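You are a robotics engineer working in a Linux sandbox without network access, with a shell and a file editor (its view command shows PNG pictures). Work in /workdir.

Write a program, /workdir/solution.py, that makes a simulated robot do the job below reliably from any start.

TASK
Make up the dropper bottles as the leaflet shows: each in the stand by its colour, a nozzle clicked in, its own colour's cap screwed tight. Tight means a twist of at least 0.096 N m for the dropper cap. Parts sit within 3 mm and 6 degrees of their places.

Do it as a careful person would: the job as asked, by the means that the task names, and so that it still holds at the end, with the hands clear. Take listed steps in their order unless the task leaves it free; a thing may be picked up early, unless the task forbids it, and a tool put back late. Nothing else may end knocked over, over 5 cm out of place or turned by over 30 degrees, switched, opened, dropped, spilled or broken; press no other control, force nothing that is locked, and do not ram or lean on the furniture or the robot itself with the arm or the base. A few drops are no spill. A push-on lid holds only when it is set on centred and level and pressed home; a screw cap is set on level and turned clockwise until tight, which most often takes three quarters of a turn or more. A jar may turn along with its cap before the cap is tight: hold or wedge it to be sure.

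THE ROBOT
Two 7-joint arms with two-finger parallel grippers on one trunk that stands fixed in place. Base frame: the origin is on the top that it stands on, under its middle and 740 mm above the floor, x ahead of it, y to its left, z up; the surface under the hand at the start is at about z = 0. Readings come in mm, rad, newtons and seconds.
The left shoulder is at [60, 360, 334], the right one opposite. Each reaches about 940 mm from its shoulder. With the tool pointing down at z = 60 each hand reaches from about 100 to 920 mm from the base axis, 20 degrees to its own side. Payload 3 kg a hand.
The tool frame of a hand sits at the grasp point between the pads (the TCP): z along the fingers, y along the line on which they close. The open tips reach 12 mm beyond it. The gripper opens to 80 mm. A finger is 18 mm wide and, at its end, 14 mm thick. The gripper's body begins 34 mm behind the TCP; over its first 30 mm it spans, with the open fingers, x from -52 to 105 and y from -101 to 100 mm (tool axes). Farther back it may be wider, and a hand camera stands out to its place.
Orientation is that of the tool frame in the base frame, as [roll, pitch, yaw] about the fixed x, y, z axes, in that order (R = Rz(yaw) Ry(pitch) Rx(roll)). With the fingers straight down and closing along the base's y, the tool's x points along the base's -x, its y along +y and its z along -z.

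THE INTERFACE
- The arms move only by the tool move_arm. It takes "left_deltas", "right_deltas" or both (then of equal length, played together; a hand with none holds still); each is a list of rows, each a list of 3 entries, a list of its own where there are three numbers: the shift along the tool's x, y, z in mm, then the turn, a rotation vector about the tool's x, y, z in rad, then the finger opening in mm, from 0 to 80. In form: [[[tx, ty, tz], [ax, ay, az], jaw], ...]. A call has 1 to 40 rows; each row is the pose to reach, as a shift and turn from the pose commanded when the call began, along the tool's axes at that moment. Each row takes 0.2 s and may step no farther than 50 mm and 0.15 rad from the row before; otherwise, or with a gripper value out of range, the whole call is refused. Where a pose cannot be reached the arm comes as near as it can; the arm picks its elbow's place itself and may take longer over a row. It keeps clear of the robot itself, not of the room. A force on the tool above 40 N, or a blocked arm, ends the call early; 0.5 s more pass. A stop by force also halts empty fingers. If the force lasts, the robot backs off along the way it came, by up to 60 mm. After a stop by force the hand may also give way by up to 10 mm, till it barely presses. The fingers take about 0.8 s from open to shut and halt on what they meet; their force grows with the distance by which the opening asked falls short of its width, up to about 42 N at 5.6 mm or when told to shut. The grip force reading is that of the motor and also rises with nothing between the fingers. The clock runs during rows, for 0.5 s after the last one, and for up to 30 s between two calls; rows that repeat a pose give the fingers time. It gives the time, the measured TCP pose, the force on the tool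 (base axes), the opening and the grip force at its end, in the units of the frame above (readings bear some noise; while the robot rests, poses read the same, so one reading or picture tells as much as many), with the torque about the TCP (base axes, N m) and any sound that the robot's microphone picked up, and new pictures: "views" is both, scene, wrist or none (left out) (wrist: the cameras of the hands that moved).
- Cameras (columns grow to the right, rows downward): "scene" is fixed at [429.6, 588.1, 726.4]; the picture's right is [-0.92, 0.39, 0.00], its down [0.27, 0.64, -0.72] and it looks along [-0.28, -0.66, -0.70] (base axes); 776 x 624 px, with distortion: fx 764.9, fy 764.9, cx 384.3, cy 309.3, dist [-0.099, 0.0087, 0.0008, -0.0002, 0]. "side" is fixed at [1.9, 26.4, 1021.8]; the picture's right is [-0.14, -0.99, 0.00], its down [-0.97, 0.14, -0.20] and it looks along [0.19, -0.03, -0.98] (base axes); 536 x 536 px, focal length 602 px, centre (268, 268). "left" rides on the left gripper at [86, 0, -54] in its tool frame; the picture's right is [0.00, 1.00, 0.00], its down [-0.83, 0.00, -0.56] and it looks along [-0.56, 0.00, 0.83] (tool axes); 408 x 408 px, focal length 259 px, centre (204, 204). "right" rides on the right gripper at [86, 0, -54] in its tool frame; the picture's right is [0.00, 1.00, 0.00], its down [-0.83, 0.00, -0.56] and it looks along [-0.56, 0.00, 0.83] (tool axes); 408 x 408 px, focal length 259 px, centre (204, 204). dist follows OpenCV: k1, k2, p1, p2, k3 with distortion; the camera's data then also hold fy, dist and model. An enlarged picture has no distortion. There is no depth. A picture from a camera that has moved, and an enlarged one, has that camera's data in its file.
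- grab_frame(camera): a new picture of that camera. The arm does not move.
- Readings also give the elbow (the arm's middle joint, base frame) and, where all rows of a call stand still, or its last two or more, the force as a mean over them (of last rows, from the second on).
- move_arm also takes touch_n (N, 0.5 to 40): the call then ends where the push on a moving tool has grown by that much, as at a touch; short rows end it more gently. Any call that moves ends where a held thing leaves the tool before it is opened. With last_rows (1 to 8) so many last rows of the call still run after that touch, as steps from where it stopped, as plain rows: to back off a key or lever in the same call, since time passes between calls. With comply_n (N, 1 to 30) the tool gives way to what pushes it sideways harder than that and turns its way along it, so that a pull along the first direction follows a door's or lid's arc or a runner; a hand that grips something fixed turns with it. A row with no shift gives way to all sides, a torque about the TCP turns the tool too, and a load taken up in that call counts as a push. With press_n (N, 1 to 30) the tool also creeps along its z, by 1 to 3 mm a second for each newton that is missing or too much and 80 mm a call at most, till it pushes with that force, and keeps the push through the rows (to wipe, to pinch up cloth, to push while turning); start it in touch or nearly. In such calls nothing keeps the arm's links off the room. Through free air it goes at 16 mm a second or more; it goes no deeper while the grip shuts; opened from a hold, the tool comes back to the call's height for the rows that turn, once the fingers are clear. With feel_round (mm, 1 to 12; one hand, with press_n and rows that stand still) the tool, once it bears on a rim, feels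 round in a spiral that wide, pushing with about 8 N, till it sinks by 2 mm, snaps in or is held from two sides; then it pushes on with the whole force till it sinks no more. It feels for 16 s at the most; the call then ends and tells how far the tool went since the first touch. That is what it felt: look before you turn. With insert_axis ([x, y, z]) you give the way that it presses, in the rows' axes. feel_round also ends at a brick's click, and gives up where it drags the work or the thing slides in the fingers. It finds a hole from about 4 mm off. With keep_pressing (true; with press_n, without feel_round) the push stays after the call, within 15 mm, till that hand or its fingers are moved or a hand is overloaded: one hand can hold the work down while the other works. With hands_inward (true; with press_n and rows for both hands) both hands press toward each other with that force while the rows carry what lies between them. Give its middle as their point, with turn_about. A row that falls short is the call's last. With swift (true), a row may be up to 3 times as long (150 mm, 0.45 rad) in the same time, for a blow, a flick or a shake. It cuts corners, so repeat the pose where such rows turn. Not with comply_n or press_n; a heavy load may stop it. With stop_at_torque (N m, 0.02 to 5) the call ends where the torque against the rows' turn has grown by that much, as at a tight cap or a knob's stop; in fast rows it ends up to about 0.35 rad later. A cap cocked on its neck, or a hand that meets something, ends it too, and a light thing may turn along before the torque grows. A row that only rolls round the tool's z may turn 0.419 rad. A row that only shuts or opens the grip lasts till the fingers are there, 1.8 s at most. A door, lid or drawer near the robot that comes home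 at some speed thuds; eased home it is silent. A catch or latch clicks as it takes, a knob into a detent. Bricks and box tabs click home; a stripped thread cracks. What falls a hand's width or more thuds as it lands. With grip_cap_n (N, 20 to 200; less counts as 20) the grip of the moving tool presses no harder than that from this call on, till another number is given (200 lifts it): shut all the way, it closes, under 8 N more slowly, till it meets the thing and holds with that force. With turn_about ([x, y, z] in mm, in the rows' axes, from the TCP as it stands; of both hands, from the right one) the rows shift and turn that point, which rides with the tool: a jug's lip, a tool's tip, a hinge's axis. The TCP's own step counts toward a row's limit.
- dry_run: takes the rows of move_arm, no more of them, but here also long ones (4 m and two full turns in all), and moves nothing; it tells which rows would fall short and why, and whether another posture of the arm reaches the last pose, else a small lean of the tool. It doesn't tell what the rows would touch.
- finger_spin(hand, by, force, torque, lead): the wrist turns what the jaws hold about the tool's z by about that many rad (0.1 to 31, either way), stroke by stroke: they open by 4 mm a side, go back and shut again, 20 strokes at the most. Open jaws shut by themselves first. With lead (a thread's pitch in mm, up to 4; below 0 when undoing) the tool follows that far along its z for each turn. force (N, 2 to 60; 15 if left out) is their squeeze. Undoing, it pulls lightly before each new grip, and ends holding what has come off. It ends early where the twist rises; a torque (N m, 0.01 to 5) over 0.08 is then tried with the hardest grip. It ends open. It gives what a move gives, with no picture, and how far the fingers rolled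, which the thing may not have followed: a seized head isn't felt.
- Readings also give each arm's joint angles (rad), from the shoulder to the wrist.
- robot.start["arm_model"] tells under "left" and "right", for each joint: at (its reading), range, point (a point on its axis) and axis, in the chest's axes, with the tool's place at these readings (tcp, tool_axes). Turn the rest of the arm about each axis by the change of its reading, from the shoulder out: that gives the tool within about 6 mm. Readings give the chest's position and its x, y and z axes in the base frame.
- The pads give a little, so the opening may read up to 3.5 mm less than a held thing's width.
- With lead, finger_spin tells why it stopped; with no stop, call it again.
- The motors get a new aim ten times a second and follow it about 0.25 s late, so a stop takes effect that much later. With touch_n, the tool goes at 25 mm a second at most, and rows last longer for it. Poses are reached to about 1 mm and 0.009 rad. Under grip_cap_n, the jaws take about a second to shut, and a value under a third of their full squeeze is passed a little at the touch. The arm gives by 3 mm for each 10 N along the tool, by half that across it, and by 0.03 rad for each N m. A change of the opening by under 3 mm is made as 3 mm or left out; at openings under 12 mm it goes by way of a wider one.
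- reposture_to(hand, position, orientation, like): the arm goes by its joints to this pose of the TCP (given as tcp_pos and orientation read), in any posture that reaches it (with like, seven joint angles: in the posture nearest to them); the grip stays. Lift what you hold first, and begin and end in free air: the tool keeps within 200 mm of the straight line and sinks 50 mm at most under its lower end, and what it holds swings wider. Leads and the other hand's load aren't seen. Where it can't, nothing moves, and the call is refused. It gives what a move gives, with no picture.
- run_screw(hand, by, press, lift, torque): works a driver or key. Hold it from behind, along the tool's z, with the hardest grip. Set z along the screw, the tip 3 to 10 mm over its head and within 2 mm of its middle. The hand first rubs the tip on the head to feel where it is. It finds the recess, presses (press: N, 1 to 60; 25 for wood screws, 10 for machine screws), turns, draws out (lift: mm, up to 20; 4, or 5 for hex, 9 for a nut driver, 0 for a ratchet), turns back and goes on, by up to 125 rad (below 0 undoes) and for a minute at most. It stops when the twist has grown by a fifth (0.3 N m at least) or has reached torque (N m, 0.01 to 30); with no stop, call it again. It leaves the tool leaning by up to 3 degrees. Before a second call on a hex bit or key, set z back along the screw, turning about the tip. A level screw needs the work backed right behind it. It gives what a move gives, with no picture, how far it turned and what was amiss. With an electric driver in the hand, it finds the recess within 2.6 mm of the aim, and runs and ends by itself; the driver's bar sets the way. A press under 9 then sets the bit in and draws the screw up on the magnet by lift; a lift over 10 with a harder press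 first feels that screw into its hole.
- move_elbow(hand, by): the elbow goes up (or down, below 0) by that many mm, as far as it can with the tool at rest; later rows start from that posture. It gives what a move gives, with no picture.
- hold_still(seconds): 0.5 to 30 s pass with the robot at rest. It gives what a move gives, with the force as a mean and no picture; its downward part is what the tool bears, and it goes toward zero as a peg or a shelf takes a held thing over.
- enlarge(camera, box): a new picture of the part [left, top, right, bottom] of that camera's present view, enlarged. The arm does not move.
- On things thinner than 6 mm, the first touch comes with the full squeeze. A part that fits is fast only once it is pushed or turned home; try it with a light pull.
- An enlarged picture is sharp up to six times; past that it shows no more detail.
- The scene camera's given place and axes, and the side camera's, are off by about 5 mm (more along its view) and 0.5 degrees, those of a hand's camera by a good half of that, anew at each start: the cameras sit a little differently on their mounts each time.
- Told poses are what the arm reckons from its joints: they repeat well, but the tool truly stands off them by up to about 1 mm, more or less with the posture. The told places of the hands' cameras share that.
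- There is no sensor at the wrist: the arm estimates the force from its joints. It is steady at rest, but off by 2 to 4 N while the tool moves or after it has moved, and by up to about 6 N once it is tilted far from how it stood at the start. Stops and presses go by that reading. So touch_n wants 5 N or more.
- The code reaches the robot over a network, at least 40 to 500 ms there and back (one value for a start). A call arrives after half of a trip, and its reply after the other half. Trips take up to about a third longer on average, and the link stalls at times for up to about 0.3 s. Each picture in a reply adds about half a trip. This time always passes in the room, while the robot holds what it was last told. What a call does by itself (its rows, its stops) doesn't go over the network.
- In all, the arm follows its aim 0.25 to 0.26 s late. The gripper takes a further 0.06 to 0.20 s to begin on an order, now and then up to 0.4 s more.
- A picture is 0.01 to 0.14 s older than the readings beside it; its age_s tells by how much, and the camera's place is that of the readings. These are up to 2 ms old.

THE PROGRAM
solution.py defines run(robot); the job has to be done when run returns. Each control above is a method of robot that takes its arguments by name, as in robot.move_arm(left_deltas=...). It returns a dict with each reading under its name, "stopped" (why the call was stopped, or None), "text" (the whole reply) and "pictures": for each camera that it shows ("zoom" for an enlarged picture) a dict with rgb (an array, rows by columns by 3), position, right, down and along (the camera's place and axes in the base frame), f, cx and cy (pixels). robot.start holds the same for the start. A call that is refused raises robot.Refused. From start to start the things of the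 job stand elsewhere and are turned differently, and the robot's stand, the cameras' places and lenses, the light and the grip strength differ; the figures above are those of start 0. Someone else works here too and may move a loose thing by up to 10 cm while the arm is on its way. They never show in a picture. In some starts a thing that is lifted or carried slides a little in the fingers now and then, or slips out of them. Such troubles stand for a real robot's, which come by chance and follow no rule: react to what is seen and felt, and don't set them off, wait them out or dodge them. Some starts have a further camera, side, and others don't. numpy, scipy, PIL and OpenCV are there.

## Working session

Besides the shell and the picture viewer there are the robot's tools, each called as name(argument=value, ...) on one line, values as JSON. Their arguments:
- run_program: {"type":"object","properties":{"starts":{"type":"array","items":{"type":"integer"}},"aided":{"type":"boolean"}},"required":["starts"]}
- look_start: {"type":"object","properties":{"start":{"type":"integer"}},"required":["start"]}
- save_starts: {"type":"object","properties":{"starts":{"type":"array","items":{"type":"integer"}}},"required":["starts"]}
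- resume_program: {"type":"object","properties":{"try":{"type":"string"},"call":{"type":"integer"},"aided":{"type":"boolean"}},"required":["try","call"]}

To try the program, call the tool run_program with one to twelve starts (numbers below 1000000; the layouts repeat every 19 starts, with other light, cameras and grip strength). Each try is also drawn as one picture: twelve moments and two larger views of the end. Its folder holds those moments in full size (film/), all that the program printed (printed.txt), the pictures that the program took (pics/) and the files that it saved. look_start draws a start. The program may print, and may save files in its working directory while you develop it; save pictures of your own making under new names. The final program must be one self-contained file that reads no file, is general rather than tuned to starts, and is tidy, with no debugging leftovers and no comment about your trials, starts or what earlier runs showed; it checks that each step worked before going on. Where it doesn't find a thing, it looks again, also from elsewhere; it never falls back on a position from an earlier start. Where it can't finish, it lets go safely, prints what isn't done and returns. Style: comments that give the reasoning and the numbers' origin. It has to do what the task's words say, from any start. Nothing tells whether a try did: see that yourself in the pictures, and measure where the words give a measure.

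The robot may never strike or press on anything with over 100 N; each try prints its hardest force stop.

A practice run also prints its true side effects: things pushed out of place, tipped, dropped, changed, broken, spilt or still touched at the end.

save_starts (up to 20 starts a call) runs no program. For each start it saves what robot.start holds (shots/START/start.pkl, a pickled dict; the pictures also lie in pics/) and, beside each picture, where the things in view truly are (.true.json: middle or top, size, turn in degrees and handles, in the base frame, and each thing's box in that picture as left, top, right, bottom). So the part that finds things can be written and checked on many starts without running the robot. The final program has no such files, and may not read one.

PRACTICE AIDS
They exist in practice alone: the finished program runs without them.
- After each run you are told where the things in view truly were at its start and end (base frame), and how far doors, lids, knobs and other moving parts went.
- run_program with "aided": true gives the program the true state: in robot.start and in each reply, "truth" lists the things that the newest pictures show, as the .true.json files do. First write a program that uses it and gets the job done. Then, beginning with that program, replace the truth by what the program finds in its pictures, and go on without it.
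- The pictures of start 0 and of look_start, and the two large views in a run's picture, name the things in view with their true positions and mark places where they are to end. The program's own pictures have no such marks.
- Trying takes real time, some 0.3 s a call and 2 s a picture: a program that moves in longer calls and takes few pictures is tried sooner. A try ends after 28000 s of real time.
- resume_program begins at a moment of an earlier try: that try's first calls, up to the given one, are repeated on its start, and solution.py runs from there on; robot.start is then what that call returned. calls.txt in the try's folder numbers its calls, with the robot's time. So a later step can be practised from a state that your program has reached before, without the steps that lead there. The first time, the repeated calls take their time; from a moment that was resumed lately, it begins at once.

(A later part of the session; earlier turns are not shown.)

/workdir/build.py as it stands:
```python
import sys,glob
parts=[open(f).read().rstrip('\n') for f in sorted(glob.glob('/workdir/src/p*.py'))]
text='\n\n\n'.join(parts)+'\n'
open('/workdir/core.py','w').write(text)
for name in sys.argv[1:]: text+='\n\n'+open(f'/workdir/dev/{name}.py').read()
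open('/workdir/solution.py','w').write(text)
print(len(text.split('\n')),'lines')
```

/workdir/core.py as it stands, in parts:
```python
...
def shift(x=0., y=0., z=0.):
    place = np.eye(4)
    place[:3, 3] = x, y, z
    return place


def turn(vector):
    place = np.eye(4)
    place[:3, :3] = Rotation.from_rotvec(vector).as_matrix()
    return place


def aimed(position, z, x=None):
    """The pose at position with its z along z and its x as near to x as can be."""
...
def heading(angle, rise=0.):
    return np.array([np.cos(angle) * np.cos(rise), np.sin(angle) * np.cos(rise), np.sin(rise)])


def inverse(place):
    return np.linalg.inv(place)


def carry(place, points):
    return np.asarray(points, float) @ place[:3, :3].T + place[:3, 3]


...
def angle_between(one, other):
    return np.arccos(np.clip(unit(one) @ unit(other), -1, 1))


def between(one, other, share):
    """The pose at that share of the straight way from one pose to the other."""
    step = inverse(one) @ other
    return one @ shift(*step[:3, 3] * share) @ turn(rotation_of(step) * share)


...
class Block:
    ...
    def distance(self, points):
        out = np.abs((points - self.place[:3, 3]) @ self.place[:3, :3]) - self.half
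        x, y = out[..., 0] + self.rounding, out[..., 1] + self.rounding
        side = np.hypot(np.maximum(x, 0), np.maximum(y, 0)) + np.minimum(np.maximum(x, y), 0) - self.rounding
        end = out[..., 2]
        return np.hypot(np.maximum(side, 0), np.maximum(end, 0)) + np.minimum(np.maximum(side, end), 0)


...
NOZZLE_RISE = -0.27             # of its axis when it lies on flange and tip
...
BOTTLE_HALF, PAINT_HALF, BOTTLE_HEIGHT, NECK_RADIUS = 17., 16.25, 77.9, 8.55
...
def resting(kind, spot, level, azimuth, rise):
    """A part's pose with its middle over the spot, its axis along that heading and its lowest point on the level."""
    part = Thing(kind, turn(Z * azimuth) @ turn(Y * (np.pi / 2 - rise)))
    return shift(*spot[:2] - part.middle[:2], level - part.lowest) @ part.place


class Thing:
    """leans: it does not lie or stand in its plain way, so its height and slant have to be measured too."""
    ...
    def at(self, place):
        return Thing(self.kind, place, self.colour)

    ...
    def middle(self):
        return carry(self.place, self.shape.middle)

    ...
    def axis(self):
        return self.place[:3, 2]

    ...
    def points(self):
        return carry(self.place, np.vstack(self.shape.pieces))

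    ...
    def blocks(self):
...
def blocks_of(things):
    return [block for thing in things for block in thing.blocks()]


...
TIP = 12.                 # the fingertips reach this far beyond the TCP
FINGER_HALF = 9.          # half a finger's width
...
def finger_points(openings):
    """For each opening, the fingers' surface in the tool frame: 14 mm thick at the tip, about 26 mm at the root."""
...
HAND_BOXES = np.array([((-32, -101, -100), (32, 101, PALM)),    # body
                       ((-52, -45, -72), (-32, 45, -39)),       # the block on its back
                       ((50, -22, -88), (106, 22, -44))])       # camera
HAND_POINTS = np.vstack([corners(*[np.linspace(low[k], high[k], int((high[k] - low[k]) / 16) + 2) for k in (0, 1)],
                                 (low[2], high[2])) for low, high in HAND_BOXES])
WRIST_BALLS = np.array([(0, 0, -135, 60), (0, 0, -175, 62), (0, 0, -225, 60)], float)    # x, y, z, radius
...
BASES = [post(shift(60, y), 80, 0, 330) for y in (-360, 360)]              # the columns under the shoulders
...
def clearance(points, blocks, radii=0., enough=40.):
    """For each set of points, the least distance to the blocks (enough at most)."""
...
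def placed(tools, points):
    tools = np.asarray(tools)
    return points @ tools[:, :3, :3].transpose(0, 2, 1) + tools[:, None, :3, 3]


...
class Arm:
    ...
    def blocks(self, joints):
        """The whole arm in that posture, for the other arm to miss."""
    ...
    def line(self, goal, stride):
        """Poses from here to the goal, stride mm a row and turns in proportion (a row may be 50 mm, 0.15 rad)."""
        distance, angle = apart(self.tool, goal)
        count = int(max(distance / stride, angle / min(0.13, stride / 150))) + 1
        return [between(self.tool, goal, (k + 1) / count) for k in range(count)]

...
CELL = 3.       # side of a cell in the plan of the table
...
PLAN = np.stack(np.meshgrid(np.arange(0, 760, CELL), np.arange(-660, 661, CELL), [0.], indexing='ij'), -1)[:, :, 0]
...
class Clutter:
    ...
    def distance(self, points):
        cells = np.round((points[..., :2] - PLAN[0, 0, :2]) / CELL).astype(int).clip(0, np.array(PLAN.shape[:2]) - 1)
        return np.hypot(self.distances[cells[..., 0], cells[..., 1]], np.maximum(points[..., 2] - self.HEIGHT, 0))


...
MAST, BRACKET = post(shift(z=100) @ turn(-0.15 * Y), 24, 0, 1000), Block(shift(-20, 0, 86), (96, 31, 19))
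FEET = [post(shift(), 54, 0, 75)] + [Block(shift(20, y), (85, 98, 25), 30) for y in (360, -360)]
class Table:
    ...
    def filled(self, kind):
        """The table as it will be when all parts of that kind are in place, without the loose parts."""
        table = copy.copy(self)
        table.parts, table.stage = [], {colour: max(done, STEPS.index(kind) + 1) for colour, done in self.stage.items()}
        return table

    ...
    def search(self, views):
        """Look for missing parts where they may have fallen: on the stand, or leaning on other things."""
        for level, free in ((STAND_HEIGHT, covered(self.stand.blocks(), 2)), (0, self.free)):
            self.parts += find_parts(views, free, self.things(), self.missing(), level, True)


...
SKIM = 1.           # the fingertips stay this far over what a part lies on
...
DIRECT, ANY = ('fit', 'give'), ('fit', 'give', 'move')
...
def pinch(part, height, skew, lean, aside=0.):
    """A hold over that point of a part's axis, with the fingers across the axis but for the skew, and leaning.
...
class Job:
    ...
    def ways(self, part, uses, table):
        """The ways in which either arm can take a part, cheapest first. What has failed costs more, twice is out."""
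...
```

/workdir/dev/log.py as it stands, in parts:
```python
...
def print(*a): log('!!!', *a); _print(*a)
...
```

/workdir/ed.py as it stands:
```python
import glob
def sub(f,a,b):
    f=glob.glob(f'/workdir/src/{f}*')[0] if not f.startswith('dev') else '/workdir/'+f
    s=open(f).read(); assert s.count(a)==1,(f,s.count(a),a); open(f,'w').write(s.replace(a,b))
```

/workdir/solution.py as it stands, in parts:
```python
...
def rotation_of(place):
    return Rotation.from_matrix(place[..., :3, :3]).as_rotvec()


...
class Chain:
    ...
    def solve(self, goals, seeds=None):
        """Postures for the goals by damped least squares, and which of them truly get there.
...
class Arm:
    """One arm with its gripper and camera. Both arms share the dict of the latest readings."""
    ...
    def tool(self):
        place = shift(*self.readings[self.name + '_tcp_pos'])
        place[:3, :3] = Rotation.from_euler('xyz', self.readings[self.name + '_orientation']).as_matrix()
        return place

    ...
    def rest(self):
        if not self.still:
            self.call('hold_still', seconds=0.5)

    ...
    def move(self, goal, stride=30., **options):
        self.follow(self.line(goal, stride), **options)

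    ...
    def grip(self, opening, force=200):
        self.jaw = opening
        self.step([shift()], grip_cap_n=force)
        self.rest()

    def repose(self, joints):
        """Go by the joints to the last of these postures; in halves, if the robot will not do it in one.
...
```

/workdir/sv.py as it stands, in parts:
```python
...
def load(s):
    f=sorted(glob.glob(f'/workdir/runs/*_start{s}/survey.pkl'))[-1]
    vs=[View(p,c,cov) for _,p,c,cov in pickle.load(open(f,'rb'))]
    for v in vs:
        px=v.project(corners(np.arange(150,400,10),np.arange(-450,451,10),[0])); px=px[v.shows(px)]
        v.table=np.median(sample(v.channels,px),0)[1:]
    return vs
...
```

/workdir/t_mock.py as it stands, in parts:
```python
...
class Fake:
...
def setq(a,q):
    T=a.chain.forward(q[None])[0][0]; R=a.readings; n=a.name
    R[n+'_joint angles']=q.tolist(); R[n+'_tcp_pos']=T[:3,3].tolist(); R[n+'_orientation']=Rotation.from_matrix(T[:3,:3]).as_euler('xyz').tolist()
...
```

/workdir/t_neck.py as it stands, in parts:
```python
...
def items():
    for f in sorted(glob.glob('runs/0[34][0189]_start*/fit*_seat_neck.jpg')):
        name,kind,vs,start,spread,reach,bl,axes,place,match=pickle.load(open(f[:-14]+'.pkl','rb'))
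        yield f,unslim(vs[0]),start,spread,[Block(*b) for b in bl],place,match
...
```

```bash
cd /workdir && cat > /tmp/g2.py <<'E'
from t_mock import *
import re
out=pickle.load(open('runs/040_start19/guard.pkl','rb'))
rows=[]
for q,qr,poses,t in out['data']:
    m=re.search(r'row (\d+): the arm would meet the robot',t)
    if not m: continue
    k=int(m.group(1))-1
    if k<2: continue
    T=between(poses[k-1],poses[k],.5)
    rows.append(T)
print(len(rows), out['data'][0][3][:600])
rows=np.array(rows); pickle.dump(rows,open('/tmp/guardrows.pkl','wb'))
img=np.full((900,900,3),255,np.uint8)
for T in rows:
    if angle_between(T[:3,2],-Z)>.02: continue
    b=carry(inverse(T),(60,-360,T[2,3]))
    c=int(np.clip(T[2,3]/150*255,0,255))
    cv2.circle(img,(int(450+2*b[0]),int(450+2*b[1])),3,(c,0,255-c),-1)
for lo,hi in HAND_BOXES: cv2.rectangle(img,tuple((450+2*lo[:2]).astype(int)),tuple((450+2*hi[:2]).astype(int)),(0,0,0),1)
for r in (100,150,200): cv2.circle(img,(450,450),2*r,(200,200,200),1)
cv2.imwrite('/tmp/g.png',img)
E
PYTHONPATH=.:$PYTHONPATH python /tmp/g2.py
```

```text
212 left hand would fall short: row 19, 20, 21, 22, 23, 24, 25, 26, 27, 28, 29, 30, 31, 32, 33, 34, 35, 36, 37, 38, 39, 40 (row 19: the arm would meet the robot's body; short by 6.0 mm and 0.0 rad; no clear posture reaches the last pose from here)
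```

View /tmp/g.png

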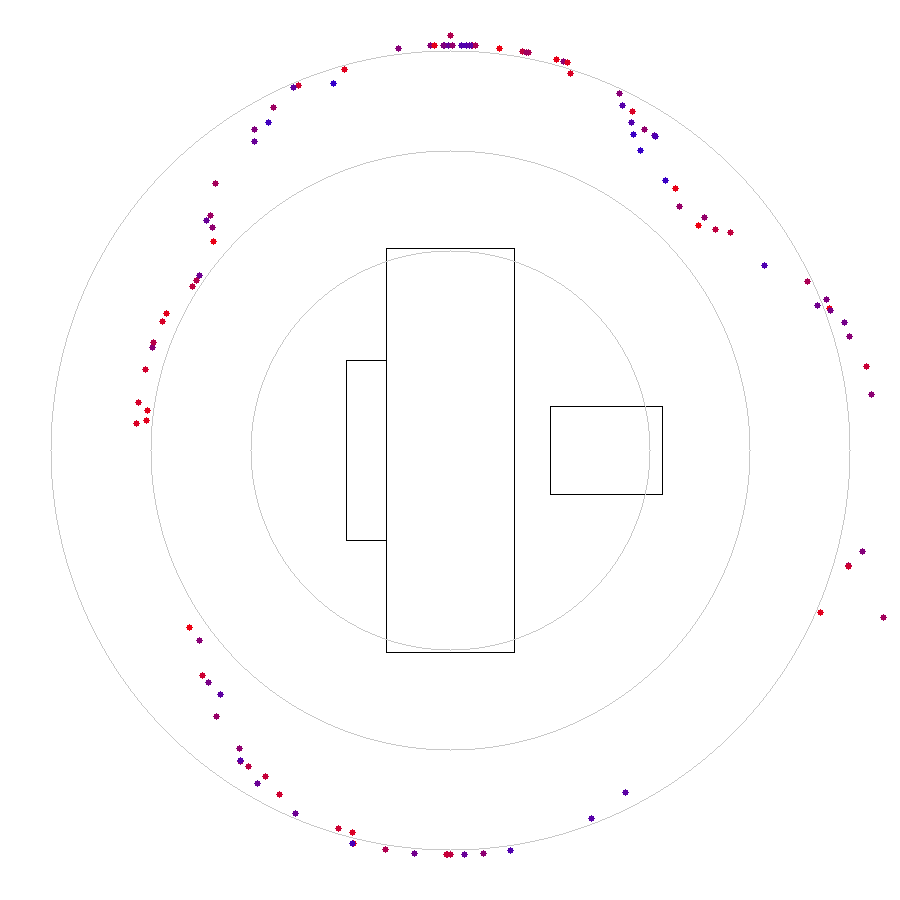

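```bash
cd /workdir && cat > /tmp/g3.py <<'E'
from t_mock import *
rows=pickle.load(open('/tmp/guardrows.pkl','rb'))
img=np.full((700,900,3),255,np.uint8)
P=placed(rows,HAND_POINTS); d=np.hypot(P[...,0]-60,P[...,1]+360)
W=placed(rows,WRIST_BALLS[:,:3]); dw=np.hypot(W[...,0]-60,W[...,1]+360)-WRIST_BALLS[:,3]
res=[]
for k,T in enumerate(rows):
    j=d[k].argmin(); i=dw[k].argmin()
    if d[k,j]<dw[k,i]: res.append((d[k,j],P[k,j,2],0 if HAND_POINTS[j,0]>40 else 1 if HAND_POINTS[j,0]<-33 else 2))
    else: res.append((dw[k,i],W[k,i,2],3))
for r,z,c in res: cv2.circle(img,(int((r-60)*10),int(690-z*2)),3,[(255,0,0),(0,160,0),(0,0,255),(0,0,0)][c],-1)
for r in range(60,150,10): cv2.line(img,((r-60)*10,0),((r-60)*10,700),(210,210,210)); cv2.putText(img,str(r),((r-60)*10,15),0,.5,(0,0,0))
for z in range(0,350,50): cv2.line(img,(0,690-2*z),(900,690-2*z),(210,210,210)); cv2.putText(img,str(z),(0,690-2*z),0,.5,(0,0,0))
cv2.imwrite('/tmp/g.png',img)
E
PYTHONPATH=.:$PYTHONPATH python /tmp/g3.py
```

```text
(no output)
```

View /tmp/g.png

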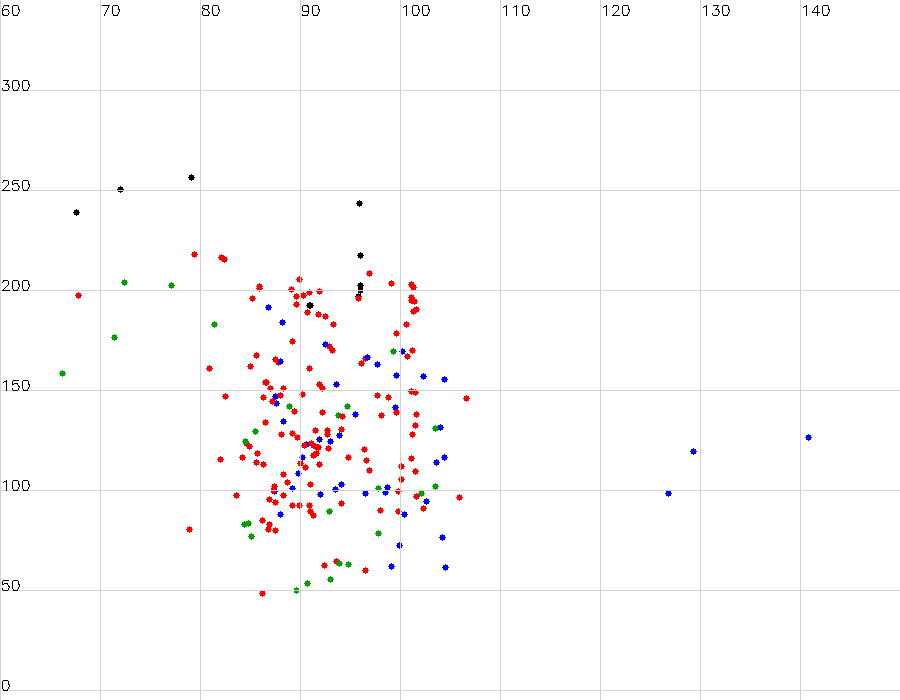

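```bash
cd /workdir && ls v/world*.pkl | wc -l && cat > /tmp/mc.py <<'E'
from t_mock import *
import core
def hand_room(tools, openings, blocks):
    fingers, hand = placed(tools, finger_points(openings)), placed(tools, HAND_POINTS)
    return (np.where(fingers[..., 2].min(1) > SKIM / 2, np.minimum(clearance(fingers, blocks),clearance(fingers,BASES)-18), -1),
            np.min([clearance(hand, blocks), clearance(hand, BASES) - 18, hand[..., 2].min(1)], 0))
core.hand_room=hand_room
rng=np.random.default_rng(int(sys.argv[1])); out=[]
for n in map(int,sys.argv[2:]):
    T=pickle.load(open(f'v/world{n}.pkl','rb')); J=Job(Fake(n)); J.table=T
    cells=(T.clutter.distances==0)&(PLAN[...,0]<T.leaflet.place[0,3]+180)
    T.clutter.distances=CELL*cv2.distanceTransform((~cells).astype(np.uint8),cv2.DIST_L2,5)
    for a in J.arms: setq(a,a.home)
    parts=list(T.parts); bare=copy.copy(T); bare.parts=[]
    for p in parts:
        for k in range(14):
            spot=p.middle+rng.uniform(40,100)*heading(rng.uniform(0,7)); az=rng.uniform(0,7)
            q=p.at(resting(p.kind,spot,0,az,{'bottle':np.pi/2,'cap':0,'nozzle':NOZZLE_RISE}[p.kind]))
            if clearance(q.points[None],T.blocks(p)+BASES)[0]<3: continue
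            t=bare if p.kind=='bottle' else bare.filled('bottle')
            ok=bool(J.ways(q,DIRECT,t)) or bool(J.ways(q,ANY,t)) or bool(J.ways(q,ANY,bare))
            out.append((n,p.kind,q.place,ok))
            if not ok: print(n,p,p.middle[:2].round(),'->',q.middle[:2].round(),'leaflet',T.leaflet.place[:2,3].round(),flush=True)
print('total',len(out),'bad',sum(not o[3] for o in out)); pickle.dump(out,open(f'/tmp/moved{sys.argv[1]}.pkl','wb'))
E
export OMP_NUM_THREADS=1 OPENBLAS_NUM_THREADS=1
(PYTHONPATH=.:$PYTHONPATH timeout 560 python /tmp/mc.py 2 12 13 14 15 16 17 19 22 > /tmp/mc2.txt 2>&1 &
PYTHONPATH=.:$PYTHONPATH timeout 560 python /tmp/mc.py 3 23 24 26 27 29 30 37 > /tmp/mc3.txt 2>&1; wait); cat /tmp/mc2.txt /tmp/mc3.txt
```

```text
30
13 yellow cap [ 132. -102.] -> [  50. -140.] leaflet [499. -54.]
14 nozzle [ 154. -246.] -> [  93. -230.] leaflet [ 472. -111.]
14 yellow cap [ 248. -323.] -> [ 162. -301.] leaflet [ 472. -111.]
14 yellow cap [ 248. -323.] -> [ 162. -273.] leaflet [ 472. -111.]
14 yellow bottle [489. 156.] -> [558. 174.] leaflet [ 472. -111.]
14 yellow bottle [489. 156.] -> [561. 141.] leaflet [ 472. -111.]
14 yellow bottle [489. 156.] -> [549. 202.] leaflet [ 472. -111.]
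15 nozzle [ 97. 127.] -> [24. 74.] leaflet [511. 202.]
15 nozzle [ 97. 127.] -> [ 54. 199.] leaflet [511. 202.]
15 yellow cap [110. -22.] -> [ 68. -44.] leaflet [511. 202.]
15 red bottle [179. 426.] -> [166. 349.] leaflet [511. 202.]
16 nozzle [126.   5.] -> [78. 13.] leaflet [453. 116.]
16 nozzle [126.   5.] -> [ 62. -53.] leaflet [453. 116.]
16 nozzle [126.   5.] -> [ 82. -13.] leaflet [453. 116.]
17 nozzle [169. -54.] -> [ 86. -43.] leaflet [494. -45.]
19 nozzle [ 366. -227.] -> [ 457. -199.] leaflet [409.  28.]
19 yellow cap [ 257. -365.] -> [ 171. -363.] leaflet [409.  28.]
19 yellow cap [ 257. -365.] -> [ 185. -402.] leaflet [409.  28.]
22 blue cap [ 272. -319.] -> [ 189. -339.] leaflet [457. -19.]
22 yellow cap [ 190. -293.] -> [ 111. -232.] leaflet [457. -19.]
22 yellow cap [ 190. -293.] -> [ 153. -275.] leaflet [457. -19.]
22 yellow cap [ 190. -293.] -> [ 133. -269.] leaflet [457. -19.]
22 red bottle [97. 81.] -> [19. 85.] leaflet [457. -19.]
22 red bottle [97. 81.] -> [11. 86.] leaflet [457. -19.]
total 746 bad 24
23 nozzle [ 410. -191.] -> [ 495. -173.] leaflet [445.  71.]
23 yellow cap [  85. -121.] -> [ -3. -90.] leaflet [445.  71.]
23 yellow cap [  85. -121.] -> [ 93. -28.] leaflet [445.  71.]
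23 yellow cap [  85. -121.] -> [  36. -183.] leaflet [445.  71.]
23 red bottle [146. 210.] -> [124. 274.] leaflet [445.  71.]
24 red cap [ 487. -126.] -> [563. -99.] leaflet [471. 145.]
24 red cap [ 487. -126.] -> [526. -93.] leaflet [471. 145.]
24 red cap [ 487. -126.] -> [ 543. -105.] leaflet [471. 145.]
24 red bottle [189. 270.] -> [163. 359.] leaflet [471. 145.]
26 nozzle [ 124. -116.] -> [ 55. -45.] leaflet [475.  66.]
26 yellow cap [ 233. -269.] -> [ 181. -349.] leaflet [475.  66.]
27 nozzle [281. -77.] -> [272. -37.] leaflet [502. 138.]
27 red cap [ 546. -247.] -> [ 631. -209.] leaflet [502. 138.]
27 red cap [ 546. -247.] -> [ 629. -235.] leaflet [502. 138.]
29 red cap [ 246. -280.] -> [ 156. -289.] leaflet [ 517. -108.]
30 nozzle [ 227. -269.] -> [ 171. -336.] leaflet [512. -10.]
30 red cap [ 527. -289.] -> [ 586. -260.] leaflet [512. -10.]
30 red cap [ 527. -289.] -> [ 569. -300.] leaflet [512. -10.]
30 red cap [ 527. -289.] -> [ 569. -286.] leaflet [512. -10.]
total 658 bad 19
```

```bash
cd /workdir && cat > /tmp/d6.py <<'E'
from t_mock import *
import core
FG=float(sys.argv[2])
def hand_room(tools, openings, blocks):
    fingers, hand = placed(tools, finger_points(openings)), placed(tools, HAND_POINTS)
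    return (np.where(fingers[..., 2].min(1) > SKIM / 2, np.minimum(clearance(fingers, blocks),clearance(fingers,BASES)-FG), -1),
            np.min([clearance(hand, blocks), clearance(hand, BASES) - 18, hand[..., 2].min(1)], 0))
core.hand_room=hand_room
bad=[(n,k,pl) for n,k,pl,ok in pickle.load(open(f'/tmp/moved{sys.argv[1]}.pkl','rb')) if not ok]
def world(n):
    T=pickle.load(open(f'v/world{n}.pkl','rb'))
    cells=(T.clutter.distances==0)&(PLAN[...,0]<T.leaflet.place[0,3]+180)
    T.clutter.distances=CELL*cv2.distanceTransform((~cells).astype(np.uint8),cv2.DIST_L2,5); return T
cases=[(n,world(n),Thing(k,pl,'red' if k!='nozzle' else None)) for n,k,pl in bad]
if sys.argv[1]=='3':
    T=pickle.load(open('/tmp/w76.pkl','rb')); cases.append((38,T,T.parts[0]))
    T=pickle.load(open('/tmp/w42.pkl','rb')); cases.append((42,T,[p for p in T.parts if str(p)=='yellow cap'][0]))
def nips(part):
    points=carry(part.place,np.vstack([np.linspace(piece[:-48],piece[48:],12).reshape(-1,3)[::2] for piece in part.shape.pieces]))
    top=points[:,2].max(); mid=part.middle[2] if top<40 else top-8
    pts=points[np.abs(points[:,2]-mid)<3]
    for az in np.arange(36)*np.pi/18:
        h=heading(az); s=pts@h; near=pts[s<s.min()+8]; side=np.cross(Z,h); y=near@side
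        for lean in (-.6,-.45,-.3,0,.3,.6,.8,.95,1.1):
            R=aimed((0,0,0),h*abs(np.sin(lean))-Z*np.cos(lean),(h if lean>0 else -h))
            front=TIP*abs(np.sin(lean))+FINGER_HALF*np.cos(lean); low=TIP*np.cos(lean)+FINGER_HALF*abs(np.sin(lean))
            tcp=h*(s.min()+8-front*.6)+side*(y.min()+np.ptp(y)/2)+Z*(max(mid-4,SKIM)+low)
            yield 'move',inverse(part.place)@shift(*tcp)@R,np.ptp(y),abs(lean)
def rakes(part):
    points=carry(part.place,np.vstack([np.linspace(piece[:-48],piece[48:],12).reshape(-1,3)[::2] for piece in part.shape.pieces]))
    top=points[:,2].max(); pts=points[points[:,2]>top-(1 if part.kind!='nozzle' else 4)]
    for az in np.arange(24)*np.pi/12:
        h=heading(az); p=pts[(pts@h).argmin()]+3*h
        for lean,roll in itertools.product((0,.3,.6,.8,.95,1.1),np.arange(8)*np.pi/4):
            R=aimed((0,0,0),h*abs(np.sin(lean))-Z*np.cos(lean),h)@turn(Z*roll)
            f=carry(R,finger_points(0)[0]); lowp=f[f[:,2]<f[:,2].min()+.5].mean(0)
            yield 'move',inverse(part.place)@shift(*p-lowp)@R,-6,lean
orig=core.moving_grasps
for n,T,q in cases:
    J=Job(Fake(n)); bare=copy.copy(T); bare.parts=[]; J.table=bare; row=[]
    for a in J.arms: setq(a,a.home)
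    for name,mg in (('nip',nips),('rake',rakes)):
        core.moving_grasps=mg; w=J.ways(q,ANY,bare); row.append(f'{name}:{round(w[0].cost,1) if w else "-"}/{len(w)}')
    near=min([(b.distance(q.points).min(),nm) for nm,bs in (('base',BASES),('mast',[MAST,BRACKET]+FEET),('clutter',[T.clutter]),('leaf',T.leaflet.blocks()),('fix',blocks_of(T.fixtures)),('wall',T.blocks()[-1:])) for b in bs])
    print(n,q,q.middle[:2].round(),near[1],round(near[0]),*row,flush=True)
E
export OMP_NUM_THREADS=1 OPENBLAS_NUM_THREADS=1
(PYTHONPATH=.:$PYTHONPATH timeout 560 python /tmp/d6.py 2 8 > /tmp/mc2.txt 2>&1 &
PYTHONPATH=.:$PYTHONPATH timeout 560 python /tmp/d6.py 3 8 > /tmp/mc3.txt 2>&1; wait); cat /tmp/mc2.txt /tmp/mc3.txt
```

```text
13 red cap [  50. -140.] mast 82 nip:1.1/30 rake:0.7/78
14 nozzle [  93. -230.] mast 18 nip:2.1/16 rake:3.6/8
14 red cap [ 162. -301.] base 16 nip:3.1/2 rake:2.8/32
14 red cap [ 162. -273.] base 32 nip:0.6/20 rake:1.5/32
14 red bottle [558. 174.] leaf 48 nip:-/0 rake:3.0/6
14 red bottle [561. 141.] leaf 17 nip:-/0 rake:3.7/2
14 red bottle [549. 202.] clutter 22 nip:-/0 rake:3.2/4
15 nozzle [24. 74.] mast 17 nip:-/0 rake:-/0
15 nozzle [ 54. 199.] mast 53 nip:-/0 rake:1.4/8
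15 red cap [ 68. -44.] mast 6 nip:3.5/16 rake:3.3/21
15 red bottle [166. 349.] base 6 nip:1.4/44 rake:1.4/64
16 nozzle [78. 13.] mast 14 nip:-/0 rake:4.0/4
16 nozzle [ 62. -53.] mast 20 nip:-/0 rake:6.3/3
16 nozzle [ 82. -13.] mast 20 nip:-/0 rake:3.2/10
17 nozzle [ 86. -43.] mast 25 nip:3.3/8 rake:7.2/2
19 nozzle [ 457. -199.] leaf 6 nip:-/0 rake:-/0
19 red cap [ 171. -363.] base 7 nip:3.2/4 rake:2.9/16
19 red cap [ 185. -402.] base 30 nip:1.5/20 rake:1.1/42
22 red cap [ 189. -339.] base 26 nip:0.6/50 rake:1.0/74
22 red cap [ 111. -232.] mast 15 nip:0.7/52 rake:0.9/84
22 red cap [ 153. -275.] base 22 nip:0.8/28 rake:1.0/72
22 red cap [ 133. -269.] mast 8 nip:2.0/8 rake:2.6/42
22 red bottle [19. 85.] mast 13 nip:1.4/14 rake:1.1/90
22 red bottle [11. 86.] mast 12 nip:3.0/6 rake:1.2/72
23 nozzle [ 495. -173.] leaf 15 nip:2.2/18 rake:3.2/14
23 red cap [ -3. -90.] mast 12 nip:-/0 rake:-/0
23 red cap [ 93. -28.] mast 22 nip:1.6/44 rake:1.0/109
23 red cap [  36. -183.] mast 56 nip:3.3/6 rake:0.9/14
23 red bottle [124. 274.] mast 4 nip:1.5/48 rake:1.4/80
24 red cap [563. -99.] leaf 6 nip:1.1/10 rake:2.1/22
24 red cap [526. -93.] leaf 6 nip:2.9/4 rake:3.1/27
24 red cap [ 543. -105.] leaf 10 nip:0.6/28 rake:1.0/52
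24 red bottle [163. 359.] base 5 nip:2.5/14 rake:1.7/34
26 nozzle [ 55. -45.] mast 7 nip:-/0 rake:5.5/1
26 red cap [ 181. -349.] base 17 nip:0.8/26 rake:1.0/46
27 nozzle [272. -37.] fix 5 nip:4.5/4 rake:0.3/672
27 red cap [ 631. -209.] clutter 18 nip:1.1/24 rake:1.3/30
27 red cap [ 629. -235.] clutter 18 nip:0.9/18 rake:1.1/36
29 red cap [ 156. -289.] base 15 nip:2.5/14 rake:1.3/60
30 nozzle [ 171. -336.] base 23 nip:-/0 rake:-/0
30 red cap [ 586. -260.] leaf 9 nip:-/0 rake:5.5/2
30 red cap [ 569. -300.] clutter 27 nip:6.3/2 rake:3.5/2
30 red cap [ 569. -286.] clutter 18 nip:5.5/2 rake:2.9/4
38 blue cap [ 179. -333.] base 18 nip:0.8/40 rake:1.0/38
42 yellow cap [ 66. -31.] mast -5 nip:3.8/6 rake:3.9/13
```

```bash
cd /workdir && cat > dev/guard2.py <<'E'
def run(robot):
    import pickle
    R = dict(robot.start)
    L, Rr = Arm(robot, 'left', R), Arm(robot, 'right', R)
    for a in (L, Rr):
        a.move(shift(-20, 0, 400 - a.tool[2, 3]) @ a.tool)
        a.repose(np.array([a.home]))
    L.grip(38)
    rng = np.random.default_rng(1); data = []
    for name, centre, spread in (('base', (60, -360), (-0.2, 1.4)), ('mast', (0, 0), (-1.2, 1.2))):
        for lean in (0.0, -0.45, 0.8, 1.2):
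            for a in np.linspace(*spread, 4):
                h = -heading(a)
                far = aimed(np.r_[centre, 0] - 300 * h + (0, 0, 300), h * abs(np.sin(lean)) - Z * np.cos(lean), h if lean > 0 else -h)
                q, ok = L.chain.solve([far])
                if not ok[0]: print(name, lean, a, 'no posture'); continue
                try:
                    L.repose(np.array([L.home])); L.repose(q); L.rest()
                except Trouble as e: print(name, lean, a, e); continue
                for k in range(6):
                    z = rng.uniform(10, 30) if lean < 1 else rng.uniform(60, 80)
                    hh = -heading(a + rng.uniform(-0.25, 0.25))
                    start = shift(*np.r_[centre, z] - 240 * hh)
                    start[:3, :3] = (turn(Z * rng.uniform(-0.5, 0.5)) @ far)[:3, :3]
                    poses = [start] + [shift(*hh * d) @ start for d in range(5, 200, 5)]
                    steps = inverse(L.tool) @ np.array(poses)
                    rows = [[s[:3, 3].tolist(), rotation_of(s).tolist(), 38.] for s in steps]
                    try: t = robot.dry_run(left_deltas=rows)['text']
                    except robot.Refused as e: t = str(e)
                    data.append((name, lean, L.joints, np.array(poses), t))
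    L.repose(np.array([L.home]))
    pickle.dump(data, open('guard2.pkl', 'wb'))
E
python build.py guard2 && tail -3 solution.py
```

```text
2201 lines
                    data.append((name, lean, L.joints, np.array(poses), t))
    L.repose(np.array([L.home]))
    pickle.dump(data, open('guard2.pkl', 'wb'))
```

run_program(starts=[0])

```text
start 0: the program ran to its end; ended at 176 s after 166 calls; force stops 1, the hardest at 40 N; side effects: none; picture: runs/050_start0/film.png
truly, at the start (base frame, mm): bottle stand middle [172.0, 28.0, 13.0], turned 131.0 degrees; paint bottle middle [129.0, 237.0, 39.0], turned 61.0 degrees; paint bottle middle [321.0, 211.0, 39.0], turned 42.0 degrees; paint bottle middle [238.0, 222.0, 39.0], turned -115.0 degrees; dropper nozzle middle [138.0, -169.0, 6.0], turned 164.0 degrees; dropper cap middle [357.0, -293.0, 13.0], turned -48.0 degrees; dropper nozzle middle [327.0, -87.0, 6.0], turned 26.0 degrees; dropper cap middle [257.0, -365.0, 13.0], turned 110.0 degrees; dropper nozzle middle [367.0, -227.0, 6.0], turned -22.0 degrees; dropper cap middle [253.0, -273.0, 13.0], turned 103.0 degrees; dropper leaflet middle [503.0, 30.0, 133.0], turned -89.0 degrees; paint pot middle [530.0, -470.0, 44.0], turned -93.0 degrees; paint pot middle [480.0, -560.0, 44.0], turned -66.0 degrees; box lid middle [495.0, 460.0, 147.0], turned -90.0 degrees; storage box middle [495.0, 460.0, 76.0], turned -90.0 degrees
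truly, at the end (base frame, mm): bottle stand middle [172.0, 28.0, 13.0], turned 131.0 degrees; paint bottle middle [129.0, 237.0, 39.0], turned 61.0 degrees; paint bottle middle [321.0, 211.0, 39.0], turned 42.0 degrees; paint bottle middle [238.0, 222.0, 39.0], turned -115.0 degrees; dropper nozzle middle [138.0, -169.0, 6.0], turned 164.0 degrees; dropper cap middle [357.0, -293.0, 13.0], turned -48.0 degrees; dropper nozzle middle [327.0, -87.0, 6.0], turned 26.0 degrees; dropper cap middle [257.0, -365.0, 13.0], turned 110.0 degrees; dropper nozzle middle [367.0, -227.0, 6.0], turned -22.0 degrees; dropper cap middle [253.0, -273.0, 13.0], turned 103.0 degrees
base 0.0 -0.2 no posture
base -0.45 -0.2 no posture
base 0.8 -0.2 no posture
base 0.8 0.3333333333333333 the left arm was stopped: stopped (left hand): the arm was blocked; the commanded pose is now the measured one
base 1.2 -0.2 no posture
base 1.2 0.3333333333333333 the left arm was stopped: stopped (left hand): the arm was blocked (hand on something outside); the commanded pose is now the measured one
mast 0.0 -1.2 the left arm refuses: row 1 steps farther than a row can; nothing moved
mast 0.0 1.2 no posture
mast -0.45 -1.2 the left arm refuses: row 1 steps farther than a row can; nothing moved
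mast -0.45 1.2 no posture
mast 0.8 -1.2 no posture
mast 0.8 1.2 no posture
mast 1.2 -1.2 no posture
mast 1.2 -0.4 the left arm was stopped: stopped (left hand): the force on the tool passed its limit at 40 N (the readings are from after the stop); the commanded pose is now the measured one
mast 1.2 0.3999999999999999 the left arm was stopped: stopped (left hand): the arm was blocked; the commanded pose is now the measured one
mast 1.2 1.2 no posture
```

```bash
cd /workdir && python build.py && cat > /tmp/g4.py <<'E'
from t_mock import *
import re,collections
data=pickle.load(open('runs/050_start0/guard2.pkl','rb'))
res=collections.defaultdict(list); why=collections.Counter()
for name,lean,q,poses,t in data:
    m=re.search(r'\(row (\d+): ([^;]*)',t)
    why[name,m.group(2) if m else t[:40]]+=1
    if not m or 'body' not in m.group(2): continue
    k=int(m.group(1))-1
    if k<2: continue
    T=between(poses[k-1],poses[k],.5)
    bl=BASES if name=='base' else [MAST,BRACKET,FEET[0]]
    f=[round(b.distance(carry(T,finger_points(38)[0])).min()) for b in bl]; h=[round(b.distance(carry(T,HAND_POINTS)).min()) for b in bl]
    w=[round((b.distance(carry(T,WRIST_BALLS[:,:3]))-WRIST_BALLS[:,3]).min()) for b in bl]
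    res[name,lean].append((min(f),min(h),min(w),int(np.argmin(f)),int(np.argmin(h))))
print(why)
for k,v in res.items(): print(k,' '.join(f'{a}/{b}/{c}'+(f'[{d}{e}]' if k[0]=='mast' else '') for a,b,c,d,e in v))
E
PYTHONPATH=.:$PYTHONPATH python /tmp/g4.py
```

```text
2167 lines
Counter({('base', "the arm would meet the robot's body"): 49, ('mast', "the arm would meet the robot's body"): 34, ('base', 'the arm would meet the other arm'): 6, ('base', 'joint 1, 2 at its end (1 is at the shoulder)'): 3, ('base', 'joint 5 at its end (1 is at the shoulder)'): 2, ('mast', 'every row is in reach'): 2})
('base', 0.0) 51/10/16 64/21/11 63/20/10 60/17/16 68/25/15 59/16/15 54/12/16 63/20/11 44/4/10 61/18/16 59/16/16 64/20/10 57/15/11
('base', -0.45) 26/6/45 36/20/50 31/13/48 31/13/48 36/19/50 33/16/46 37/20/54 30/11/48 31/12/50 38/22/51 35/18/46 35/18/46 33/16/49
('base', 0.8) 37/10/89 34/10/90 38/10/89 37/9/89 38/10/89 37/10/89 38/10/89 36/8/89 34/7/88
('base', 1.2) 21/39/105 21/39/104 22/39/103 24/43/108 20/37/102 21/40/104 22/41/106
('mast', 0.0) 17/-11/-5[22] 15/-8/1[12] 11/-11/1[22] 21/-14/-8[12] 1/-22/-13[22] 21/-17/-11[22] 18/-23/-17[22] 76/29/35[11] 74/29/40[11] 67/19/34[11] 76/26/35[11] 18/-11/-4[12]
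('mast', -0.45) -6/-14/-14[21] -7/-12/-2[21] -7/-10/-9[22] -7/-15/1[21] -7/-11/-10[21] -7/-11/-2[21] -6/-18/-1[21] -5/-18/4[21] -6/-14/-9[21] -8/-13/-6[21] -9/-11/-11[22] -9/-14/-1[21]
('mast', 0.8) -12/-14/17[21] -16/-17/18[21] -6/-6/30[21] -7/-11/27[21] -4/-9/23[21] -6/-11/26[21] -3/-10/28[21] -14/-16/10[21] -10/-16/22[21] -4/-4/30[21]
```

```bash
cd /workdir && cat > /tmp/e1.py <<'E'
from ed import sub
sub('p6','''LIFT = 40.          # enough to clear the stand, the holder and whatever lies beside the part
''','''LIFT = 40.          # enough to clear the stand, the holder and whatever lies beside the part
GUARD = 18.         # the robot's own guard halts hand and fingers about this far from an arm's base
''')
sub('p6','''    """Room round the fingers, which may skim the table, and round the rest of the hand.

    The robot's own guard halts a hand 6 to 30 mm from an arm's base, so the room there counts half.
    """
    fingers, hand = placed(tools, finger_points(openings)), placed(tools, HAND_POINTS)
    return (np.where(fingers[..., 2].min(1) > SKIM / 2, clearance(fingers, blocks + BASES), -1),
            np.min([clearance(hand, blocks), clearance(hand, BASES) / 2, hand[..., 2].min(1)], 0))
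''','''    """Room round the fingers, which may skim the table, and round the rest of the hand."""
    fingers, hand = placed(tools, finger_points(openings)), placed(tools, HAND_POINTS)
    rooms = [np.minimum(clearance(points, blocks), clearance(points, BASES) - GUARD) for points in (fingers, hand)]
    return np.where(fingers[..., 2].min(1) > SKIM / 2, rooms[0], -1), np.minimum(rooms[1], hand[..., 2].min(1))
''')
sub('p6','def pinch(part, height, skew, lean, aside=0.):','def pinch(part, height, skew, lean, aside=0., over=0.):')
sub('p6','tool = tool @ shift(aside) @ turn(Y * (np.pi + lean))','tool = tool @ shift(aside, 0, over) @ turn(Y * (np.pi + lean))')
sub('p6','''            yield 'fit', hold, 2 * BOTTLE_HALF, 2 * abs(pitch) + 2 * angle_between((part.place @ hold)[:3, 2], -Z)
''','''            cost = 2 * abs(pitch) + 2 * angle_between((part.place @ hold)[:3, 2], -Z)
            yield 'fit', hold, 2 * BOTTLE_HALF, cost
            if pitch >= 1 and rise > 1.4:       # in a tight spot, the nearer half of its sides will do
                yield 'fit', hold @ shift(z=-15), 2 * BOTTLE_HALF, cost + 4
''')
sub('p6','''    A nozzle, and whatever stands upright, may be pinched from any side.
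    """''','''    A nozzle, and whatever stands upright, may be pinched from any side. If the hand cannot get over a lying part,
    it nips the near end, with the pads reaching 3 mm under the widest place at least.
    """''')
sub('p6','''for sign in (-1, 1)] + [0]
''','''for sign in (-1, 1)] + [0, 0.95]
''')
sub('p6','''    for skew, lean, aside in itertools.product(skews, leans, (-5, 0, 5)):
        hold = pinch(part, height, skew, lean, aside)
        x, y, _ = carry(inverse(hold), points).T
        y = y[np.abs(x) < FINGER_HALF + 1.5]
        if len(y) and np.ptp(y) < 60:
            cost = 3 * abs(np.sin(skew)) + abs(np.sin(2 * skew)) + 2 * abs(lean) + abs(aside) / 8
            yield 'move', hold @ shift(y=y.min() + np.ptp(y) / 2), np.ptp(y) + wall, cost
''','''    for skew, lean in itertools.product(skews, leans):
        spots = [(-5, 0), (0, 0), (5, 0)]
        if abs(part.axis[2]) < 0.9:
            end = {'nozzle': 9, 'cap': np.interp(abs(np.cos(skew)), (0.3, 0.9), (11, 20)), 'bottle': 14}[part.kind]
            spots += [(np.copysign(end, lean), over) for over in (0, 2 if part.kind == 'nozzle' else 8)]
        for aside, over in spots:
            hold = pinch(part, height, skew, lean, aside, over)
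            x, y, z = carry(inverse(hold), points).T
            y = y[(np.abs(x) < FINGER_HALF + 1.5) & (z < TIP + 1.5)]
            if len(y) and 9 < np.ptp(y) < 60:
                cost = 3 * abs(np.sin(skew)) + abs(np.sin(2 * skew)) + 2 * abs(lean) + (abs(aside) + over) / 8
                yield 'move', hold @ shift(y=y.min() + np.ptp(y) / 2), np.ptp(y) + wall, cost
''')
E
PYTHONPATH=.:$PYTHONPATH python /tmp/e1.py && python build.py && cat > /tmp/d7.py <<'E'
from t_mock import *
import core
bad=[(n,k,pl) for n,k,pl,ok in pickle.load(open(f'/tmp/moved{sys.argv[1]}.pkl','rb')) if not ok]
def world(n):
    T=pickle.load(open(f'v/world{n}.pkl','rb'))
    cells=(T.clutter.distances==0)&(PLAN[...,0]<T.leaflet.place[0,3]+180)
    T.clutter.distances=CELL*cv2.distanceTransform((~cells).astype(np.uint8),cv2.DIST_L2,5); return T
cases=[(n,world(n),Thing(k,pl,'red' if k!='nozzle' else None)) for n,k,pl in bad]
if sys.argv[1]=='3':
    T=pickle.load(open('/tmp/w76.pkl','rb')); cases.append((38,T,T.parts[0]))
    T=pickle.load(open('/tmp/w42.pkl','rb')); cases.append((42,T,[p for p in T.parts if str(p)=='yellow cap'][0]))
ap=core.approach_path
for n,T,q in cases:
    J=Job(Fake(n)); bare=copy.copy(T); bare.parts=[]; J.table=bare; row=[]
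    for a in J.arms: setq(a,a.home)
    t0=time.time()
    for name,f in (('now',ap),('nolift',lambda t:[p for k,p in enumerate(ap(t)) if k!=1])):
        core.approach_path=f; w=J.ways(q,ANY,bare); row.append(f'{name}:{round(w[0].cost,1) if w else "-"}/{len(w)}')
        if w: break
    near=min([(b.distance(q.points).min(),nm) for nm,bs in (('base',BASES),('mast',[MAST,BRACKET]+FEET),('clutter',[T.clutter]),('leaf',T.leaflet.blocks()),('fix',blocks_of(T.fixtures)),('wall',T.blocks()[-1:])) for b in bs])
    print(n,q,q.middle[:2].round(),near[1],round(near[0]),*row,f'{time.time()-t0:.0f}s',flush=True)
E
export OMP_NUM_THREADS=1 OPENBLAS_NUM_THREADS=1
(PYTHONPATH=.:$PYTHONPATH timeout 560 python /tmp/d7.py 2 > /tmp/mc2.txt 2>&1 &
PYTHONPATH=.:$PYTHONPATH timeout 560 python /tmp/d7.py 3 > /tmp/mc3.txt 2>&1; wait); cat /tmp/mc2.txt /tmp/mc3.txt
```

```text
2174 lines
13 red cap [  50. -140.] mast 82 now:-/0 nolift:-/0 4s
14 nozzle [  93. -230.] mast 18 now:8.3/4 4s
14 red cap [ 162. -301.] base 16 now:-/0 nolift:-/0 2s
14 red cap [ 162. -273.] base 32 now:8.3/8 2s
14 red bottle [558. 174.] leaf 48 now:-/0 nolift:-/0 0s
14 red bottle [561. 141.] leaf 17 now:-/0 nolift:-/0 0s
14 red bottle [549. 202.] clutter 22 now:-/0 nolift:-/0 0s
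15 nozzle [24. 74.] mast 17 now:-/0 nolift:8.6/14 8s
15 nozzle [ 54. 199.] mast 53 now:-/0 nolift:8.6/2 10s
15 red cap [ 68. -44.] mast 6 now:10.2/2 1s
15 red bottle [166. 349.] base 6 now:-/0 nolift:-/0 0s
16 nozzle [78. 13.] mast 14 now:-/0 nolift:-/0 6s
16 nozzle [ 62. -53.] mast 20 now:-/0 nolift:-/0 6s
16 nozzle [ 82. -13.] mast 20 now:-/0 nolift:-/0 5s
17 nozzle [ 86. -43.] mast 25 now:5.6/12 4s
19 nozzle [ 457. -199.] leaf 6 now:-/0 nolift:-/0 5s
19 red cap [ 171. -363.] base 7 now:-/0 nolift:-/0 2s
19 red cap [ 185. -402.] base 30 now:5.5/18 2s
22 red cap [ 189. -339.] base 26 now:6.5/20 2s
22 red cap [ 111. -232.] mast 15 now:5.9/42 2s
22 red cap [ 153. -275.] base 22 now:7.5/4 1s
22 red cap [ 133. -269.] mast 8 now:-/0 nolift:-/0 2s
22 red bottle [19. 85.] mast 13 now:-/0 nolift:-/0 0s
22 red bottle [11. 86.] mast 12 now:15.3/2 0s
23 nozzle [ 495. -173.] leaf 15 now:5.9/14 3s
23 red cap [ -3. -90.] mast 12 now:-/0 nolift:-/0 3s
23 red cap [ 93. -28.] mast 22 now:7.7/36 2s
23 red cap [  36. -183.] mast 56 now:-/0 nolift:-/0 4s
23 red bottle [124. 274.] mast 4 now:12.1/4 0s
24 red cap [563. -99.] leaf 6 now:-/0 nolift:-/0 2s
24 red cap [526. -93.] leaf 6 now:-/0 nolift:-/0 2s
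24 red cap [ 543. -105.] leaf 10 now:5.9/52 2s
24 red bottle [163. 359.] base 5 now:12.4/4 0s
26 nozzle [ 55. -45.] mast 7 now:-/0 nolift:-/0 6s
26 red cap [ 181. -349.] base 17 now:6.9/4 1s
27 nozzle [272. -37.] fix 5 now:10.1/2 3s
27 red cap [ 631. -209.] clutter 18 now:-/0 nolift:-/0 2s
27 red cap [ 629. -235.] clutter 18 now:-/0 nolift:-/0 2s
29 red cap [ 156. -289.] base 15 now:-/0 nolift:-/0 2s
30 nozzle [ 171. -336.] base 23 now:-/0 nolift:-/0 5s
30 red cap [ 586. -260.] leaf 9 now:-/0 nolift:-/0 2s
30 red cap [ 569. -300.] clutter 27 now:-/0 nolift:-/0 2s
30 red cap [ 569. -286.] clutter 18 now:13.0/4 1s
38 blue cap [ 179. -333.] base 18 now:11.9/4 2s
42 yellow cap [ 66. -31.] mast -5 now:-/0 nolift:-/0 3s
```

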